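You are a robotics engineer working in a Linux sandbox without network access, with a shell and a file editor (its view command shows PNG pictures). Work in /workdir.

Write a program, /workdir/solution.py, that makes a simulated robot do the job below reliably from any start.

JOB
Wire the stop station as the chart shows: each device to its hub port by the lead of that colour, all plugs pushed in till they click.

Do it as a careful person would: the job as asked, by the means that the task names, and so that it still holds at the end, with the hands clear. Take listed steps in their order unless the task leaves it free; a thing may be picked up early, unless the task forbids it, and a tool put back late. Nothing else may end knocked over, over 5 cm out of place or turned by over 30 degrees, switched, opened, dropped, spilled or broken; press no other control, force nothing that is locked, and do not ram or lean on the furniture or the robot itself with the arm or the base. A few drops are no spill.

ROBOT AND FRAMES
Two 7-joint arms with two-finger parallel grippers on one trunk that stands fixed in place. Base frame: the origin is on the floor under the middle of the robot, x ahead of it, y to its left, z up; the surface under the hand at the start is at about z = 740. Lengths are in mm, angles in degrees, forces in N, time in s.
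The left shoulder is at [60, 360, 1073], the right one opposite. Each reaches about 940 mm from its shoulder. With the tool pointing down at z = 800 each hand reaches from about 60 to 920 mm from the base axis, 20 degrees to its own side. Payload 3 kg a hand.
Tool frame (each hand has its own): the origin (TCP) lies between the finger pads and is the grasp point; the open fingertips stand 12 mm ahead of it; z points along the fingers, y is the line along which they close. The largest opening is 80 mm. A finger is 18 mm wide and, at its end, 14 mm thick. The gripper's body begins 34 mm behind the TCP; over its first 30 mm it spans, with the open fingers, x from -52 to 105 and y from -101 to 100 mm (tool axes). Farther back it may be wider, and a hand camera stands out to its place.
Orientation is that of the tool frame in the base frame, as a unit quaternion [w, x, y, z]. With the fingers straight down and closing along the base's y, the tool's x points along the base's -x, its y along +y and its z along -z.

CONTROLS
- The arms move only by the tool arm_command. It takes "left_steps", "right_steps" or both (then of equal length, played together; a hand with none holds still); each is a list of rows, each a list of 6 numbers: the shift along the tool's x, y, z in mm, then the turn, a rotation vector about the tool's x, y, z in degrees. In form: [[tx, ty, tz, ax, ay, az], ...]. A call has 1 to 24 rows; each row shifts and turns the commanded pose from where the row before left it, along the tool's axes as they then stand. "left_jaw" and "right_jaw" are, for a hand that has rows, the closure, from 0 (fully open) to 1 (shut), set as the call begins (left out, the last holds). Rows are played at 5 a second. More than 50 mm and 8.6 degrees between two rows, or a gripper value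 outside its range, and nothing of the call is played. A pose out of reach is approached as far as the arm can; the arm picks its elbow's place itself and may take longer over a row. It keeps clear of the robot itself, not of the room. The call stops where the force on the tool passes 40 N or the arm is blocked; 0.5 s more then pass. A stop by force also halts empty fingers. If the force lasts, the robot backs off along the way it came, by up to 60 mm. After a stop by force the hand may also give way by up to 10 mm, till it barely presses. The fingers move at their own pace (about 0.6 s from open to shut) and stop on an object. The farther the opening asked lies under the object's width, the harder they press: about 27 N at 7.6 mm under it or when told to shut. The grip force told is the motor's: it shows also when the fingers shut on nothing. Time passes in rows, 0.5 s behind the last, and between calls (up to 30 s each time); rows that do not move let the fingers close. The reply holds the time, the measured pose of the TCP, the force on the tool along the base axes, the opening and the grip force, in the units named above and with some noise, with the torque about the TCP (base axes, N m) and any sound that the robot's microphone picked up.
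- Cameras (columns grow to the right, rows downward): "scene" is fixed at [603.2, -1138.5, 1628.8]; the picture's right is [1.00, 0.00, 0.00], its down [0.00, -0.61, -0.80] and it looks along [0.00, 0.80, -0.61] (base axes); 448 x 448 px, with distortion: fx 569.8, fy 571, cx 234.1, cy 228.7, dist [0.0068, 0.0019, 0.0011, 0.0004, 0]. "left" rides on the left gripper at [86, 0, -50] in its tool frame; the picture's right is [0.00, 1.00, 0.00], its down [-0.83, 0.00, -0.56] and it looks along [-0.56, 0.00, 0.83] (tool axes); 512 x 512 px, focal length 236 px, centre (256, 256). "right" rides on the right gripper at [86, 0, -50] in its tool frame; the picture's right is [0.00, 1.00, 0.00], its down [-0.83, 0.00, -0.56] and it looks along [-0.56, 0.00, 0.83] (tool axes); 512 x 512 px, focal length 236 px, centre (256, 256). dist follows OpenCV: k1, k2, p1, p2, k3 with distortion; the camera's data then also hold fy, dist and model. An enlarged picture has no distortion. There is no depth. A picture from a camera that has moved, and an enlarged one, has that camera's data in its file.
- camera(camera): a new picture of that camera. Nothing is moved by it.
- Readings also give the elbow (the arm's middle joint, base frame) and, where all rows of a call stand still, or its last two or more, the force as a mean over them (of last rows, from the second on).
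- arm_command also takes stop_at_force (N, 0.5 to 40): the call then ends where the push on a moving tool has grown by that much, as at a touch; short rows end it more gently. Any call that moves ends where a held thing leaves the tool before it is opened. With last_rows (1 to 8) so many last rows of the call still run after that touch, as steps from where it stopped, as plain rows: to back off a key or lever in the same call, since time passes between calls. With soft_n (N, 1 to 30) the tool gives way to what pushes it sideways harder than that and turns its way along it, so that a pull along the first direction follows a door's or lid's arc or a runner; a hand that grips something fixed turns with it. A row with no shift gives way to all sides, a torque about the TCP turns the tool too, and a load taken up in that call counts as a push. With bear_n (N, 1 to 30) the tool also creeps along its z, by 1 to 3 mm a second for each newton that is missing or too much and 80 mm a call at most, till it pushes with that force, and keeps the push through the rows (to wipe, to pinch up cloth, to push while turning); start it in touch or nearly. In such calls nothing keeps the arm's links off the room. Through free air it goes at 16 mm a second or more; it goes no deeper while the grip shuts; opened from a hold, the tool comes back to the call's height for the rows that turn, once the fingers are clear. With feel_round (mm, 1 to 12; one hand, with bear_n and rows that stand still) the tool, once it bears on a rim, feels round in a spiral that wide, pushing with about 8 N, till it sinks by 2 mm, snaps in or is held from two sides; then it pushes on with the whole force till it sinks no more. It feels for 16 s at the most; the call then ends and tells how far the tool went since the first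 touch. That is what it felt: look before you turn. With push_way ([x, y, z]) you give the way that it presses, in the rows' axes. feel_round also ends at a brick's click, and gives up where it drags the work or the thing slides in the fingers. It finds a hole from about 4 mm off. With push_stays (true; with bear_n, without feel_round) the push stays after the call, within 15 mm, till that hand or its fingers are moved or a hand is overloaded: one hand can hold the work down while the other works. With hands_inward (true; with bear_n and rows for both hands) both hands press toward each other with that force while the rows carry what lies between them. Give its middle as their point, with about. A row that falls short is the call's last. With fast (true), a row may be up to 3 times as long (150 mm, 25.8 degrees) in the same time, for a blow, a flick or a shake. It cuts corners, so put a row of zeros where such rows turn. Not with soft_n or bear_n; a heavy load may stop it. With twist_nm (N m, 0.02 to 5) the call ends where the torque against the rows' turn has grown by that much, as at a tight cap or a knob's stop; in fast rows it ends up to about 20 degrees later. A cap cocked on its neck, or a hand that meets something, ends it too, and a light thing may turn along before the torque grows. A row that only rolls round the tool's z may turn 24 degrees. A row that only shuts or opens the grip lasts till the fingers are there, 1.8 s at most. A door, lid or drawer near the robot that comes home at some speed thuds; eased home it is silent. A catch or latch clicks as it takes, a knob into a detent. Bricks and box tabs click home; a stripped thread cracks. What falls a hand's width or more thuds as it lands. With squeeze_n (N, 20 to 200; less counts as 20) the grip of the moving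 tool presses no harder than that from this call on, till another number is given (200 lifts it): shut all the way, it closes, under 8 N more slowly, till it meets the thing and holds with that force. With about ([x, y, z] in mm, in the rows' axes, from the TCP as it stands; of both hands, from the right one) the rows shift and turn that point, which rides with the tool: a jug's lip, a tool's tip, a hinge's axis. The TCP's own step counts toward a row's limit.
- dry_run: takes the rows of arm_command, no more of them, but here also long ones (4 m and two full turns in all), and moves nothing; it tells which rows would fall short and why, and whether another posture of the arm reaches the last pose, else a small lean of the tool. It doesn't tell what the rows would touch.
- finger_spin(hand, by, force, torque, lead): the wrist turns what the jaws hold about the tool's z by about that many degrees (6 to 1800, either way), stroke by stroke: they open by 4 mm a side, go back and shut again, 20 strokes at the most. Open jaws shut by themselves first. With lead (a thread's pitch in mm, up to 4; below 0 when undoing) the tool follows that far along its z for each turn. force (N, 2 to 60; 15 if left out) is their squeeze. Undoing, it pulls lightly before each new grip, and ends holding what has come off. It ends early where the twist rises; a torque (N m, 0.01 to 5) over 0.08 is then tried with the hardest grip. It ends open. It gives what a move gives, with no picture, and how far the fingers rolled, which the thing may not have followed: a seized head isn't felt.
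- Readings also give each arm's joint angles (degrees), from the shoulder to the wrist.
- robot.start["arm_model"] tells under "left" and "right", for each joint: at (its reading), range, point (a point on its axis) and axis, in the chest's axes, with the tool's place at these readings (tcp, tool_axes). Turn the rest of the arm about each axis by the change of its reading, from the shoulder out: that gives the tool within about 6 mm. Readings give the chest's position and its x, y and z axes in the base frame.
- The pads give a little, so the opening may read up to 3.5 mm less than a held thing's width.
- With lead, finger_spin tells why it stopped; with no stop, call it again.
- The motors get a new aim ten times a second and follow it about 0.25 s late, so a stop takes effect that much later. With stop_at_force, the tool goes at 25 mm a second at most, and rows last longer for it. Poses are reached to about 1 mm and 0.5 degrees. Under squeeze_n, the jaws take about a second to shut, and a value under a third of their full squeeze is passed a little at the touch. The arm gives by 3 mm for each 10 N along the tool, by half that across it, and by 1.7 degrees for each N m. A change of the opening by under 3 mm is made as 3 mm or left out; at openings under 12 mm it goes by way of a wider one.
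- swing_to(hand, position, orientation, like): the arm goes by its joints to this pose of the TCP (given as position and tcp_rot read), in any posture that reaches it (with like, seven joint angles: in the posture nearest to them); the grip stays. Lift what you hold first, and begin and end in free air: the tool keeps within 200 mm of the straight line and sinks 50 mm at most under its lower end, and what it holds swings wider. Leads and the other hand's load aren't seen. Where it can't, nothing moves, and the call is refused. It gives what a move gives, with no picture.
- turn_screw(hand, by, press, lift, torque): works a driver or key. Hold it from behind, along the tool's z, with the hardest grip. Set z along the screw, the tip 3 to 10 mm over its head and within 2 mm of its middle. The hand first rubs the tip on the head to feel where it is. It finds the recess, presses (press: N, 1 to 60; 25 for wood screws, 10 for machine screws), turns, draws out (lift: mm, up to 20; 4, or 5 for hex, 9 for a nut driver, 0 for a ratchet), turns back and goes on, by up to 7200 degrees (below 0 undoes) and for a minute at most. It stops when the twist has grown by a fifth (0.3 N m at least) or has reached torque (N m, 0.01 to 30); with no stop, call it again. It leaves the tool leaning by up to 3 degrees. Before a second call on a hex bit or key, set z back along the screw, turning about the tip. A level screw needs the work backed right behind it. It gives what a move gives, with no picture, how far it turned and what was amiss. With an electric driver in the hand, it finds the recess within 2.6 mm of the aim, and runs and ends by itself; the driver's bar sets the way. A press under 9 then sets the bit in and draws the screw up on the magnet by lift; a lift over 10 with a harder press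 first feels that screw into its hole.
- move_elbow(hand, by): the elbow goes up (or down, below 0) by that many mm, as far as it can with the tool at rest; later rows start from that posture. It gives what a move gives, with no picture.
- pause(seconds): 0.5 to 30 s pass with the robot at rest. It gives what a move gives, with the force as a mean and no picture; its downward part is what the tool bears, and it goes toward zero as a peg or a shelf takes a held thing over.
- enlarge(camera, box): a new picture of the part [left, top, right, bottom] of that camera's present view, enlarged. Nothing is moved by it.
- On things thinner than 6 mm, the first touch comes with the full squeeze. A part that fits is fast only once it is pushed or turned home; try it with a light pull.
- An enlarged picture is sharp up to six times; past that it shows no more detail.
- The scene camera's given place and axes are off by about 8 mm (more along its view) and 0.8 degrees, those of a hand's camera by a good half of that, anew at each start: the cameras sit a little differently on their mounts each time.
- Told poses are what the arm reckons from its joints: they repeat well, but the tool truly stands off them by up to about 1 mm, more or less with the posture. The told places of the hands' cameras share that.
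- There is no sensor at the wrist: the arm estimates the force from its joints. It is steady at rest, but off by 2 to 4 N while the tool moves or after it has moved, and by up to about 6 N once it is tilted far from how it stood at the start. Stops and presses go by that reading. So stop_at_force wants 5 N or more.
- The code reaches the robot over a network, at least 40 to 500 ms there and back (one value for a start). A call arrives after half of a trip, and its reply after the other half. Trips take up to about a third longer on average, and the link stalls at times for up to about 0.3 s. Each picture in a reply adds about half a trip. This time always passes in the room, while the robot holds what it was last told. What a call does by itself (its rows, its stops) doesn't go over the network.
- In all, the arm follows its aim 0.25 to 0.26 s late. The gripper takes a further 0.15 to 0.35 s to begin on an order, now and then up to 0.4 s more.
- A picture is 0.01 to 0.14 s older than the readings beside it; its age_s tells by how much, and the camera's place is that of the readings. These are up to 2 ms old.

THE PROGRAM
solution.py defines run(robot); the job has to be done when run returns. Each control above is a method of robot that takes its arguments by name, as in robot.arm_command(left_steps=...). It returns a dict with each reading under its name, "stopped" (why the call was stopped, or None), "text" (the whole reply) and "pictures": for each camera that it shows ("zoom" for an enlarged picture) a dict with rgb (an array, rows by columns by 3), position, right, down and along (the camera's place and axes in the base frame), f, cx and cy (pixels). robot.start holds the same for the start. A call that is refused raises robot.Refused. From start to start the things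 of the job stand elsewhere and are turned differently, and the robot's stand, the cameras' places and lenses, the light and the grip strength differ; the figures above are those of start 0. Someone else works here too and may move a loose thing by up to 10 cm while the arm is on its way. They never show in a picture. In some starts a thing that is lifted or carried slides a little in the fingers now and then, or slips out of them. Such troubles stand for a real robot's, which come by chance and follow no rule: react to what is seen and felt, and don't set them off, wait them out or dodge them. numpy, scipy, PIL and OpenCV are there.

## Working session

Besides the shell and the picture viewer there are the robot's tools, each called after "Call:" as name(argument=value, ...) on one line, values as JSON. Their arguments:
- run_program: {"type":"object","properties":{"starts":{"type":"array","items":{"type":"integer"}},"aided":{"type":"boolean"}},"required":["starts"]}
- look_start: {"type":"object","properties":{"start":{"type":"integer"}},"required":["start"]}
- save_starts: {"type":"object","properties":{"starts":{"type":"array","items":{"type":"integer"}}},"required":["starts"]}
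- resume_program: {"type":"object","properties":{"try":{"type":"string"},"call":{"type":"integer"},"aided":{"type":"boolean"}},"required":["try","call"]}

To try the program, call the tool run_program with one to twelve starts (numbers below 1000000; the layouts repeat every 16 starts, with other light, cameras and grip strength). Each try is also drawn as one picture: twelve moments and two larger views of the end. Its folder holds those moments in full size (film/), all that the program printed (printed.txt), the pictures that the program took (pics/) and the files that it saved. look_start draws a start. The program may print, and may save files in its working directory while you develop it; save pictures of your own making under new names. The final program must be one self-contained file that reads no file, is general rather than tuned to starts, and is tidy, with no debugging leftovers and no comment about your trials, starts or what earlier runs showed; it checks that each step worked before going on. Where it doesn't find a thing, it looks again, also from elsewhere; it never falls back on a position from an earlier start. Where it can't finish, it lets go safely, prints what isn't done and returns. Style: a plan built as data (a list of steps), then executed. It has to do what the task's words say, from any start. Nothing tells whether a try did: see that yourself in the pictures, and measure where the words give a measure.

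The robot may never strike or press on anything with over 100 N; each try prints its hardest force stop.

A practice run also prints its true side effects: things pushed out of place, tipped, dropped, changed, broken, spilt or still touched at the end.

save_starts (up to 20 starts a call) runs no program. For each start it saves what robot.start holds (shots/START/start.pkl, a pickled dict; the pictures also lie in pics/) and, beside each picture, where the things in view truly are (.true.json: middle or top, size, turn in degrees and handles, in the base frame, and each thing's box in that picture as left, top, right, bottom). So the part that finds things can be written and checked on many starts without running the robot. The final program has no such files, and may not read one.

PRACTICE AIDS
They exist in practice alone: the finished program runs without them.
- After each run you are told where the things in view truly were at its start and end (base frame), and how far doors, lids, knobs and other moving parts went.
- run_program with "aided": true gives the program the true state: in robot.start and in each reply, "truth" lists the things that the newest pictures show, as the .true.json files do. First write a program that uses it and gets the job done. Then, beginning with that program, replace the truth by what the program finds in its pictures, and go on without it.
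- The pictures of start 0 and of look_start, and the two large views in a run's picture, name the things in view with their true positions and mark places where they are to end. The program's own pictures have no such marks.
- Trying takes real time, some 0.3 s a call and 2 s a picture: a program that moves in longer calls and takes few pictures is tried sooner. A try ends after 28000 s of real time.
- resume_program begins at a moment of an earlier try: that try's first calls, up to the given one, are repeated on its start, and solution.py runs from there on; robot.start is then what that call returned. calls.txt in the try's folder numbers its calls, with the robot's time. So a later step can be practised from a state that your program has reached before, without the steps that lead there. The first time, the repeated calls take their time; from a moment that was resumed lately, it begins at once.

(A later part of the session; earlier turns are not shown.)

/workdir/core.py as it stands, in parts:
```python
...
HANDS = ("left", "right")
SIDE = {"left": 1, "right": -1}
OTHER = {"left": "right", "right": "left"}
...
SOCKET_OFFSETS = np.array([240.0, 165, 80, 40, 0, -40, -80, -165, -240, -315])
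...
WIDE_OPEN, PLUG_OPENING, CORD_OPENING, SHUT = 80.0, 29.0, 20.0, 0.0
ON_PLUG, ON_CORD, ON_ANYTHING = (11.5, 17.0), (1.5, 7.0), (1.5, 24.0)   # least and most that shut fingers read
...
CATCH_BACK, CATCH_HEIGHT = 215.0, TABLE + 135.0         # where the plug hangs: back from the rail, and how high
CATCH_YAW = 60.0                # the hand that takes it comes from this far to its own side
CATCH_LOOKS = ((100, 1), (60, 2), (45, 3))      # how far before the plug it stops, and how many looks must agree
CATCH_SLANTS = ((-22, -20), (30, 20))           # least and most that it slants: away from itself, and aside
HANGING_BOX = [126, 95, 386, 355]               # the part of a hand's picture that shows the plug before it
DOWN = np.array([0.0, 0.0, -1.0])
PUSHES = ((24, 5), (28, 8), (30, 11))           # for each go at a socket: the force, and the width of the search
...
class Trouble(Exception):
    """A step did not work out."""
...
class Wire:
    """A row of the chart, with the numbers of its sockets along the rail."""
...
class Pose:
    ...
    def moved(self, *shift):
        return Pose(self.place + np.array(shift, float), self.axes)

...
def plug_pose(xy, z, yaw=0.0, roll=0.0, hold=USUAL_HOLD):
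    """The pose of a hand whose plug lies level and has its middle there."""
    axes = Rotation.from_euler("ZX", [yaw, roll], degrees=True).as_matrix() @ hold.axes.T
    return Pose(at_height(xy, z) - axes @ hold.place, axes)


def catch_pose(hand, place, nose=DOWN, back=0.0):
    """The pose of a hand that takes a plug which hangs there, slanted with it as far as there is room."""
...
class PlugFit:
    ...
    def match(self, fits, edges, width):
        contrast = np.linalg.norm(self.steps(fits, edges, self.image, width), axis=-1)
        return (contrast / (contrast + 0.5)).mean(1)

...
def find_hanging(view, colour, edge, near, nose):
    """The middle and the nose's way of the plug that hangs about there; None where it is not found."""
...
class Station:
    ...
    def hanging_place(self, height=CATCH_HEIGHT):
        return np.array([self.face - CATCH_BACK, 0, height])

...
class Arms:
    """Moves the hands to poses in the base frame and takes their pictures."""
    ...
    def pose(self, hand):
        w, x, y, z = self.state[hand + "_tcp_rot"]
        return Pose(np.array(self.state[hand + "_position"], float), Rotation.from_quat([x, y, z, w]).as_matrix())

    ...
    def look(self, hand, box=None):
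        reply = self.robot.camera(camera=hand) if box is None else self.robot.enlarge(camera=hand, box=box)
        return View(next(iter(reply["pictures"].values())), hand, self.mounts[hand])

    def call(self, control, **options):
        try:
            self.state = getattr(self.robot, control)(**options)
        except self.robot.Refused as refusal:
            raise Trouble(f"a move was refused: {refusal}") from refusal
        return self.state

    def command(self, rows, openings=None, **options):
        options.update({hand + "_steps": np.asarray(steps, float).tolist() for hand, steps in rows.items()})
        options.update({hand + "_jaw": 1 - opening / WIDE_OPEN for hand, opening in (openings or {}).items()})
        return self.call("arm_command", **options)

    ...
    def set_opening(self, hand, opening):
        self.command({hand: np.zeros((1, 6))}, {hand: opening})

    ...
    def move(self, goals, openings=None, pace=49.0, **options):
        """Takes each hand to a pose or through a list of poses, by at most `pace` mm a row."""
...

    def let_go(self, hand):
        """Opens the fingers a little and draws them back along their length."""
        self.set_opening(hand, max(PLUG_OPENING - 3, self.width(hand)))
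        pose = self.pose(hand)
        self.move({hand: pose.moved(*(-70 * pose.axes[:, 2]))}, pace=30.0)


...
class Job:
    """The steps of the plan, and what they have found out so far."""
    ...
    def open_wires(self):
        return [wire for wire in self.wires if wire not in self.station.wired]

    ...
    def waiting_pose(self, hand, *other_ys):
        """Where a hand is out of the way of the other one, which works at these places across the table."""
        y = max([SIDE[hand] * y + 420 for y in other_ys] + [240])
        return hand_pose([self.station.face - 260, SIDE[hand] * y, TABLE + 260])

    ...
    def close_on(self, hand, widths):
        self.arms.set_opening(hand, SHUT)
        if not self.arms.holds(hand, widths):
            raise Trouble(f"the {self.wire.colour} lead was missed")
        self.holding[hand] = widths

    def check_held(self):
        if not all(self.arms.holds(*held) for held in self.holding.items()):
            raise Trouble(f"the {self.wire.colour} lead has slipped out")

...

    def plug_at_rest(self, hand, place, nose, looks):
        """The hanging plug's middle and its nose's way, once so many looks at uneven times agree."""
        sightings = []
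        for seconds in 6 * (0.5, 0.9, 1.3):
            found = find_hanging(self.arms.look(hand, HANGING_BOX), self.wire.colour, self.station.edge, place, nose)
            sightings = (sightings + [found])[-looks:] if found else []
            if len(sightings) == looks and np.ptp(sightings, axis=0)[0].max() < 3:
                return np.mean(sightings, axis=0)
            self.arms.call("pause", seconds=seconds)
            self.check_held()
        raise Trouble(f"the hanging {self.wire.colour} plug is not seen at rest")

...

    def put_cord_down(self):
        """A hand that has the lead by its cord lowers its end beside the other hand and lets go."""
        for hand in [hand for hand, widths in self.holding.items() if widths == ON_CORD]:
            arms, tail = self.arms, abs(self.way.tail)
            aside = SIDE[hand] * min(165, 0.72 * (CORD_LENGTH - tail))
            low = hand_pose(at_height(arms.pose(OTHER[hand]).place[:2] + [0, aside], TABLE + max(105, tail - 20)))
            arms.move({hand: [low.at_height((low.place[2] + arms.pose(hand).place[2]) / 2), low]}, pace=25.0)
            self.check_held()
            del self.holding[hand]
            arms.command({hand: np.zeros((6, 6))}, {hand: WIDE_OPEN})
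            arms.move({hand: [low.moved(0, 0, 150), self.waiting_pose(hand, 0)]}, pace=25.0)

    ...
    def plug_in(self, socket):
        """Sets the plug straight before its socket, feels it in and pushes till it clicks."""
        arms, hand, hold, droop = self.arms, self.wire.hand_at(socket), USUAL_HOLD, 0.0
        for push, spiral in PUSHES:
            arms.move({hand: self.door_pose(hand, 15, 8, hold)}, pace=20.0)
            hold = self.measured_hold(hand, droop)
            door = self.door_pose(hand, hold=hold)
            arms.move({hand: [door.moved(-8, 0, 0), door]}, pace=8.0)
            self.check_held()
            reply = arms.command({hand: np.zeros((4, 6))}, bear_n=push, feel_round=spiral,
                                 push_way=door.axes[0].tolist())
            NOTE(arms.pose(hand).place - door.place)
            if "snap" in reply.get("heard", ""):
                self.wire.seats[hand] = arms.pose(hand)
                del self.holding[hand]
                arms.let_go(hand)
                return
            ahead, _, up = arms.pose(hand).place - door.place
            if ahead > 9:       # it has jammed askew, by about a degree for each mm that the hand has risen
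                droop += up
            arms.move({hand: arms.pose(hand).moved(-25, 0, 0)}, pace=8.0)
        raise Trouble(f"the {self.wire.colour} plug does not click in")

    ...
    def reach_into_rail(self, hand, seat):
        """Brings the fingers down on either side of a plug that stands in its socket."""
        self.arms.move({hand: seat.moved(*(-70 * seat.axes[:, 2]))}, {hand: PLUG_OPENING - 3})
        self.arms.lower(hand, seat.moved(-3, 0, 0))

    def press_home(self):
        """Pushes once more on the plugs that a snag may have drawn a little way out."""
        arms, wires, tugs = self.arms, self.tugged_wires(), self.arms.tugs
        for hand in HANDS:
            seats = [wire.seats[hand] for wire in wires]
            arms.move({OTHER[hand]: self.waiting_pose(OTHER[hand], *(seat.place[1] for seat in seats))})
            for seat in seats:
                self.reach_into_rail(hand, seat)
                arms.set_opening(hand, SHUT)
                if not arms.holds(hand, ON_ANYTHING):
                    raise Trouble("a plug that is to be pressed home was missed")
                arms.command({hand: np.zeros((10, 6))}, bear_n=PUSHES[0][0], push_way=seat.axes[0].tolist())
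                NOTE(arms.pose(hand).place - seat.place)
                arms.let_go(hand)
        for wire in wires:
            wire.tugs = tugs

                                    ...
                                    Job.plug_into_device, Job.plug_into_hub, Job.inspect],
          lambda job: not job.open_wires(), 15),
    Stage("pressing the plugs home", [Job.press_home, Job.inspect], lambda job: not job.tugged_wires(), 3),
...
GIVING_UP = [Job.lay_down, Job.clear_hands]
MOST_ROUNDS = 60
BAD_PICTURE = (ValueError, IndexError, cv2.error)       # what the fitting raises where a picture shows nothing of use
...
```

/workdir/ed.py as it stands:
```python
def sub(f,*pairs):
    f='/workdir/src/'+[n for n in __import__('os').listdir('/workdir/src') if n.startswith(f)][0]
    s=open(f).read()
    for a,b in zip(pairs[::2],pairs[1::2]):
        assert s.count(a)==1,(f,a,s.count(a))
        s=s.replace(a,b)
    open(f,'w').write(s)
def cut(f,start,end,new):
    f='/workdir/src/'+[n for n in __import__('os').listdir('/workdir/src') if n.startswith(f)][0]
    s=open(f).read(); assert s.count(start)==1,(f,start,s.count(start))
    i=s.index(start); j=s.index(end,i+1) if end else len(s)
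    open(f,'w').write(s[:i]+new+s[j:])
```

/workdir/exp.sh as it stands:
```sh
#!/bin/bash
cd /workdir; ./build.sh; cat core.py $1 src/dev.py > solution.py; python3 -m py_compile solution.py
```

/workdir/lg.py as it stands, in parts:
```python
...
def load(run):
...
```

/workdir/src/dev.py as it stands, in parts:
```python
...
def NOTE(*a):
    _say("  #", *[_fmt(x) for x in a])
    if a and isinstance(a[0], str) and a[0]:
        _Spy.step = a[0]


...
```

View /workdir/v/s.png

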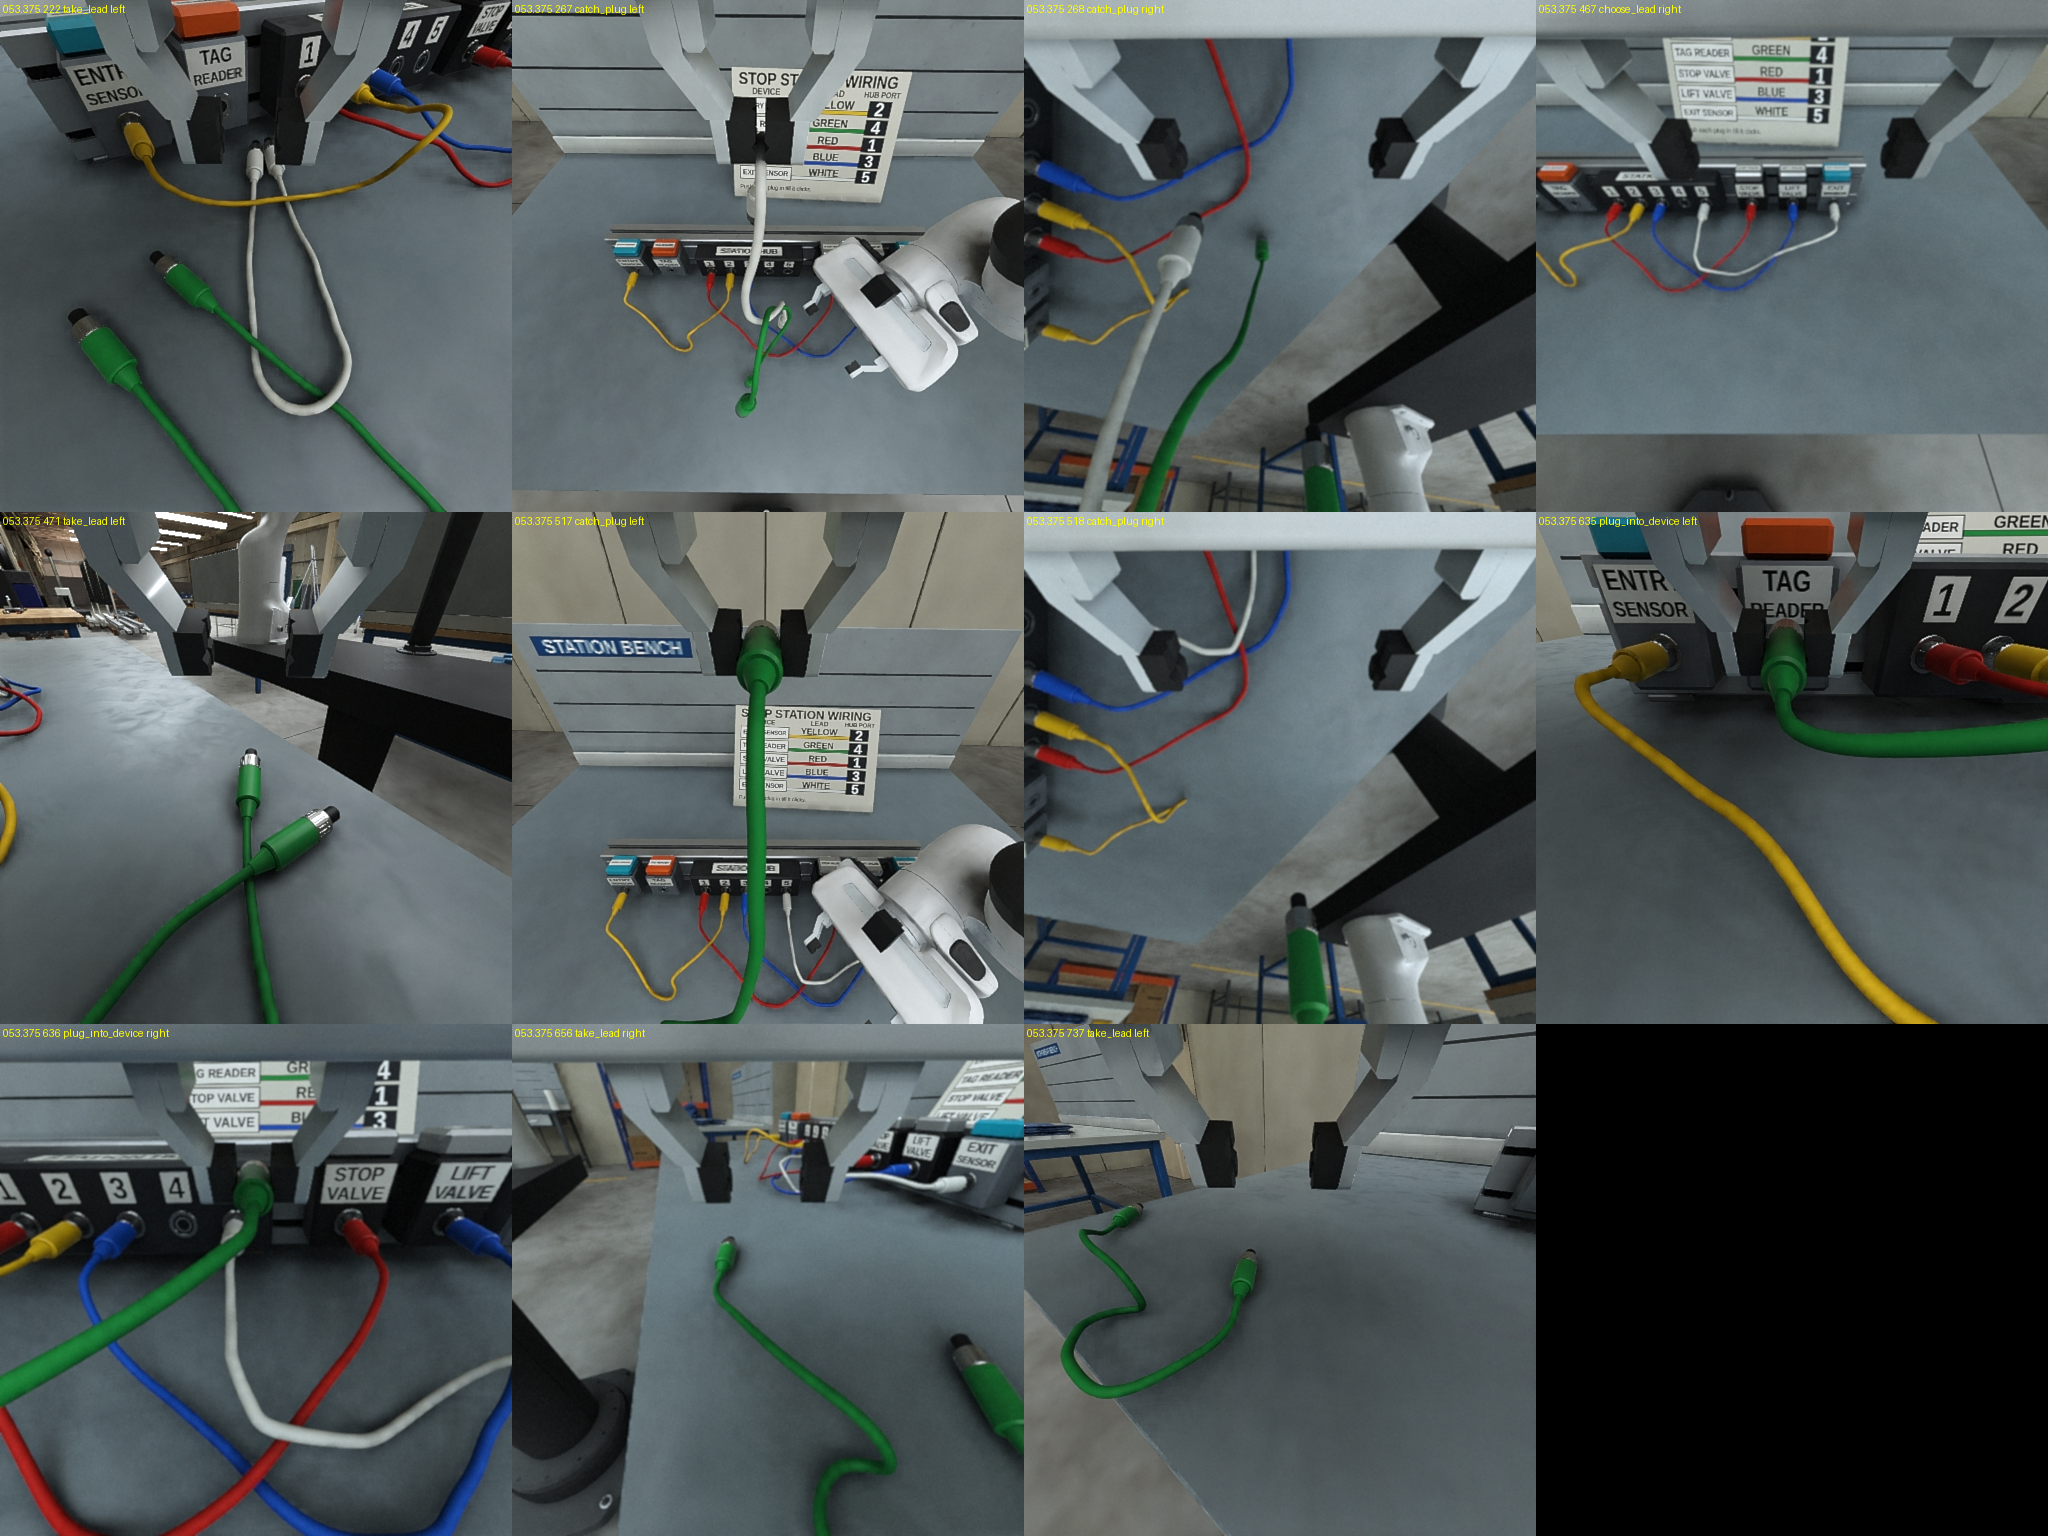

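```bash
cd /workdir && python3 - <<'E'
import pickle,glob,re
L=pickle.load(open('runs/053_start375/log.pkl','rb'))
for l in L:
    if 650<l['n']<756 and l['truth']:
        ps=[t['centre'] for t in l['truth'] if t['name']=='green plug']
        if ps: print(l['n'],l['state']['t'],ps)
from collections import Counter
C=Counter();N=Counter()
for f in sorted(glob.glob('runs/0*/trace.txt')):
    if f.split('/')[1][:3] not in ('038','042','043','049','052','053'): continue
    seq=''
    for l in list(open(f))+['1 t ']:
        if 'FIT' in l: seq+='+' if float(l.split()[-2])>70 else '-'
        elif re.match(r'\d+ t ',l) and seq:
            N[len(seq)]+=1
            if '-' in seq: C[seq,f.split('/')[1]]+=1
            seq=''
print(sorted(N.items()));print(C)
E
```

```text
651 1638.5 [[484.0, -359.0, 748.0], [579.0, -519.0, 748.0]]
652 1638.5 [[483.0, -354.0, 748.0], [577.0, -514.0, 748.0]]
656 1648.7 [[469.0, -282.0, 748.0], [561.0, -448.0, 748.0]]
657 1648.7 [[467.0, -274.0, 748.0], [560.0, -440.0, 748.0]]
658 1648.7 [[466.0, -268.0, 748.0], [559.0, -435.0, 748.0]]
663 1658.9 [[457.0, -212.0, 748.0], [542.0, -376.0, 748.0]]
664 1658.9 [[456.0, -206.0, 748.0], [541.0, -371.0, 748.0]]
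666 1664.6 [[452.0, -169.0, 748.0], [533.0, -337.0, 748.0]]
667 1664.6 [[451.0, -162.0, 748.0], [532.0, -331.0, 748.0]]
668 1664.6 [[451.0, -157.0, 748.0], [532.0, -326.0, 748.0]]
673 1674.6 [[445.0, -92.0, 748.0], [524.0, -266.0, 748.0]]
674 1674.6 [[444.0, -89.0, 748.0], [524.0, -262.0, 748.0]]
676 1680.0 [[442.0, -58.0, 748.0], [516.0, -228.0, 748.0]]
677 1680.0 [[442.0, -51.0, 748.0], [515.0, -221.0, 748.0]]
678 1680.0 [[441.0, -46.0, 748.0], [514.0, -216.0, 748.0]]
683 1689.8 [[436.0, 16.0, 748.0], [505.0, -157.0, 748.0]]
684 1689.8 [[435.0, 21.0, 748.0], [504.0, -152.0, 748.0]]
686 1695.0 [[433.0, 57.0, 748.0], [501.0, -119.0, 748.0]]
687 1695.0 [[432.0, 64.0, 748.0], [501.0, -112.0, 748.0]]
688 1695.0 [[432.0, 69.0, 748.0], [500.0, -107.0, 748.0]]
693 1705.5 [[429.0, 129.0, 748.0], [497.0, -45.0, 748.0]]
694 1705.5 [[429.0, 134.0, 748.0], [496.0, -40.0, 748.0]]
697 1712.7 [[428.0, 180.0, 748.0], [490.0, 7.0, 748.0]]
698 1712.7 [[428.0, 187.0, 748.0], [489.0, 13.0, 748.0]]
699 1712.7 [[428.0, 192.0, 748.0], [488.0, 17.0, 748.0]]
704 1722.2 [[430.0, 253.0, 748.0], [484.0, 75.0, 748.0]]
705 1722.2 [[430.0, 259.0, 748.0], [484.0, 80.0, 748.0]]
707 1728.2 [[432.0, 300.0, 748.0], [485.0, 117.0, 748.0]]
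708 1728.2 [[432.0, 306.0, 748.0], [485.0, 123.0, 748.0]]
709 1728.2 [[432.0, 307.0, 748.0], [484.0, 129.0, 748.0]]
714 1738.5 [[441.0, 369.0, 748.0], [475.0, 194.0, 748.0]]
715 1738.5 [[442.0, 374.0, 748.0], [475.0, 198.0, 748.0]]
717 1745.0 [[450.0, 420.0, 748.0], [475.0, 243.0, 748.0]]
718 1745.0 [[451.0, 428.0, 748.0], [475.0, 249.0, 748.0]]
719 1745.0 [[452.0, 432.0, 748.0], [475.0, 254.0, 748.0]]
724 1754.6 [[465.0, 495.0, 748.0], [478.0, 315.0, 748.0]]
725 1754.6 [[466.0, 500.0, 748.0], [478.0, 319.0, 748.0]]
727 1760.0 [[475.0, 537.0, 748.0], [482.0, 356.0, 748.0]]
728 1760.0 [[477.0, 544.0, 748.0], [483.0, 362.0, 748.0]]
729 1760.0 [[478.0, 548.0, 748.0], [484.0, 367.0, 748.0]]
734 1770.1 [[498.0, 614.0, 748.0], [495.0, 431.0, 748.0]]
735 1770.1 [[500.0, 618.0, 748.0], [496.0, 436.0, 748.0]]
737 1774.5 [[509.0, 647.0, 748.0], [502.0, 463.0, 748.0]]
738 1774.5 [[512.0, 653.0, 748.0], [504.0, 469.0, 748.0]]
739 1774.5 [[513.0, 658.0, 748.0], [505.0, 473.0, 748.0]]
744 1783.6 [[525.0, 689.0, 747.0], [508.0, 531.0, 748.0]]
745 1783.6 [[525.0, 689.0, 747.0], [507.0, 535.0, 748.0]]
746 1783.6 [[525.0, 689.0, 747.0], [507.0, 535.0, 748.0]]
747 1783.6 [[525.0, 689.0, 747.0], [507.0, 535.0, 748.0]]
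749 1788.5 [[525.0, 689.0, 747.0], [507.0, 535.0, 748.0]]
750 1788.5 [[525.0, 689.0, 747.0], [507.0, 535.0, 748.0]]
752 1793.2 [[525.0, 689.0, 747.0], [507.0, 535.0, 748.0]]
[(1, 406), (2, 278), (3, 411), (4, 40), (5, 31), (6, 27), (7, 12), (8, 6), (9, 3), (10, 2), (12, 2), (14, 1), (16, 1), (18, 10)]
Counter({('------------------', '053_start375'): 7, ('------------------', '038_start89'): 2, ('---------------+', '038_start89'): 1, ('-+++++++', '042_start114'): 1, ('--+++++++', '042_start99'): 1})
```

```bash
cd /workdir && python3 - <<'E'
from ed import *
sub('p0','''CATCH_LOOKS =''','''CATCH_RISES = (0, 70)           # how much higher it is looked for, as a bent cord holds it up
CATCH_LOOKS =''')
cut('p6','    def plug_at_rest(','    def put_cord_down','''    def plug_at_rest(self, hand, place, nose, back, looks):
        """From so far before a place, the hanging plug's middle and its nose's way, once so many looks agree."""
        self.arms.move({hand: catch_pose(hand, place, nose, back)}, pace=15.0)
        sightings, misses = [], 0
        for seconds in 6 * (0.5, 0.9, 1.3):
            found = find_hanging(self.arms.look(hand, HANGING_BOX), self.wire.colour, self.station.edge, place, nose)
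            sightings, misses = ((sightings + [found])[-looks:], 0) if found else ([], misses + 1)
            if len(sightings) == looks and np.ptp(sightings, axis=0)[0].max() < 3:
                return tuple(np.mean(sightings, axis=0))
            if misses > 4:
                break
            self.arms.call("pause", seconds=seconds)
            self.check_held()
        return None

    def catch_plug(self):
        """Takes the hanging plug with the free hand, which stops on its way to look at it."""
        if len(self.holding) > 1:
            return
        arms, (holder,) = self.arms, self.holding
        hand, guesses = OTHER[holder], [(self.station.hanging_place(CATCH_HEIGHT + rise), DOWN) for rise in CATCH_RISES]
        arms.move({hand: catch_pose(hand, *guesses[0], back=130)}, {hand: WIDE_OPEN})
        arms.call("pause", seconds=7)
        for back, looks in CATCH_LOOKS:
            seen = next(filter(None, (self.plug_at_rest(hand, *guess, back, looks) for guess in guesses)), None)
            if not seen:
                raise Trouble(f"the hanging {self.wire.colour} plug is not seen at rest")
            guesses = [seen]
        arms.move({hand: catch_pose(hand, *seen)}, pace=12.0)
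        self.close_on(hand, ON_PLUG)

''')
sub('p5','''    def let_go(self, hand):''','''    def push_in(self, hand, force, spiral):
        """Feels a held plug into the socket straight ahead and pushes it home; tells whether it clicked."""
        way = self.pose(hand).axes[0].tolist()
        reply = self.command({hand: np.zeros((4, 6))}, bear_n=force, feel_round=spiral, push_way=way)
        return "snap" in reply.get("heard", "")

    def let_go(self, hand):''')
sub('p6','''            reply = arms.command({hand: np.zeros((4, 6))}, bear_n=push, feel_round=spiral,
                                 push_way=door.axes[0].tolist())
            NOTE(arms.pose(hand).place - door.place)
            if "snap" in reply.get("heard", ""):
''','''            if arms.push_in(hand, *push):
                NOTE(arms.pose(hand).place - door.place)
''','for push, spiral in PUSHES:','for push in PUSHES:',
'''                arms.command({hand: np.zeros((10, 6))}, bear_n=PUSHES[0][0], push_way=seat.axes[0].tolist())
''','''                arms.push_in(hand, *PUSHES[0])
''','not job.open_wires(), 15)','not job.open_wires(), 25)','MOST_ROUNDS = 60','MOST_ROUNDS = 80')
E
cat > e43.py <<'E'
def run(robot):
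    arms = Arms.__new__(Arms); arms.robot, arms.state, arms.tugs = robot, robot.start, 0
    arms.mounts = {hand: np.zeros(6) for hand in HANDS}
    arms.shoulders = {h: np.array([60, 360 * SIDE[h], 1073.0]) for h in HANDS}
    job = Job.__new__(Job); job.arms = arms; job.holding = {}
    wire = Wire("blue", 8, 4, {"left": plug_pose((726.5, 35), 785), "right": plug_pose((726.5, -205), 785)})
    job.station = Station(np.stack([np.full(10, 745.0), 35 + SOCKET_OFFSETS, np.full(10, 785.0)], -1), 420, [wire])
    def show(tag):
        rep = arms.state
        print(tag, rep.get("heard"), rep["left_position"], rep["left_wrist_force"], [t["centre"] for t in rep.get("truth") or [] if t["name"] == "blue plug"])
    arms.move({"right": job.waiting_pose("right", 35)})
    seat = wire.seats["left"]
    for goal in (2.0, 4.5):
        job.reach_into_rail("left", seat); arms.set_opening("left", 0); show("shut")
        x0 = arms.pose("left").place[0]
        for i in range(20):
            arms.command({"left": [[*(-1.0 * seat.axes[0]), 0, 0, 0]]}); show("pull")
            if arms.pose("left").place[0] < x0 - goal: break
        arms.set_opening("left", 26); arms.set_opening("left", 26.1)
        arms.move({"left": seat.moved(*(-70 * seat.axes[:, 2]))}); show("out")
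        arms.tugs += 1
        job.press_home(); show("pressed")
        arms.move({"right": job.waiting_pose("right", 35)})
    print(arms.tugs, wire.tugs)
E
./exp.sh e43.py
```

```text
(no output)
```

Call:
resume_program(try="052_start324", call=89)

```text
start 324: the program crashed; ended at 225 s after 29 calls; force stops 0; side effects: none; picture: runs/054_start324/film.png
truly, at the start (base frame, mm): yellow lead middle [501.0, -167.0, 743.0]; yellow plug middle [620.0, -188.0, 747.0], turned -112.0 degrees; yellow plug middle [600.0, -236.0, 747.0], turned -112.0 degrees; green lead middle [566.0, 315.0, 743.0]; green plug middle [650.0, 399.0, 747.0], turned -58.0 degrees; green plug middle [680.0, 358.0, 747.0], turned -58.0 degrees; red lead middle [487.0, -253.0, 743.0]; red plug middle [601.0, -292.0, 747.0], turned -122.0 degrees; red plug middle [574.0, -337.0, 747.0], turned -122.0 degrees; blue lead middle [591.0, -3.0, 743.0]; blue plug middle [711.0, 11.0, 747.0], turned -96.0 degrees; blue plug middle [705.0, -41.0, 747.0], turned -96.0 degrees; white lead middle [516.0, 254.0, 747.0]; white plug middle [625.0, 210.0, 747.0], turned 72.0 degrees; white plug middle [593.0, 172.0, 748.0], turned 37.0 degrees
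truly, at the end (base frame, mm): yellow lead middle [501.0, -167.0, 743.0]; yellow plug middle [620.0, -188.0, 747.0], turned -112.0 degrees; yellow plug middle [600.0, -236.0, 747.0], turned -112.0 degrees; green lead middle [566.0, 315.0, 743.0]; green plug middle [650.0, 399.0, 747.0], turned -58.0 degrees; green plug middle [680.0, 358.0, 747.0], turned -58.0 degrees; red lead middle [487.0, -253.0, 743.0]; red plug middle [601.0, -292.0, 747.0], turned -122.0 degrees; red plug middle [574.0, -337.0, 747.0], turned -122.0 degrees; blue lead middle [632.0, -87.0, 790.0]; blue plug middle [726.0, -205.0, 786.0], turned 93.0 degrees; blue plug middle [726.0, 35.0, 786.0], turned -91.0 degrees; white lead middle [515.0, 255.0, 747.0]; white plug middle [625.0, 214.0, 748.0], turned 73.0 degrees; white plug middle [593.0, 173.0, 748.0], turned 35.0 degrees; wiring chart middle [1019.0, 88.0, 873.0], turned -103.0 degrees
shut None [715.0, 35.3, 793.5] [-0.2, -0.7, 0.1] []
pull None [715.0, 35.3, 793.5] [2.8, -1.2, 0.1] []
pull None [715.0, 35.4, 793.4] [6.8, -3.1, 0.2] []
pull None [714.8, 35.3, 793.4] [8.8, -2.2, 0.1] []
pull None [713.8, 35.5, 793.5] [9.4, -2.3, 0.2] []
pull None [712.9, 35.6, 793.2] [9.5, -2.5, 0.2] []
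out None [690.8, 34.0, 858.0] [0.6, -0.4, -1.2] []
Traceback (most recent call last):
  File "solution.py", line 1589, in run
    _run(spy)
    ~~~~^^^^^
  File "solution.py", line 1505, in run
    job.press_home(); show("pressed")
    ~~~~~~~~~~~~~~^^
  File "solution.py", line 1352, in press_home
    arms.let_go(hand)
    ~~~~~~~~~~~^^^^^^
  File "solution.py", line 1022, in let_go
    self.move({hand: pose.moved(*(-70 * pose.axes[:, 2]))}, pace=30.0)
    ~~~~~~~~~^^^^^^^^^^^^^^^^^^^^^^^^^^^^^^^^^^^^^^^^^^^^^^^^^^^^^^^^^
  File "solution.py", line 997, in move
    raise Trouble(f"the {hand} hand did not arrive")
<run_path>.Trouble: the right hand did not arrive
```

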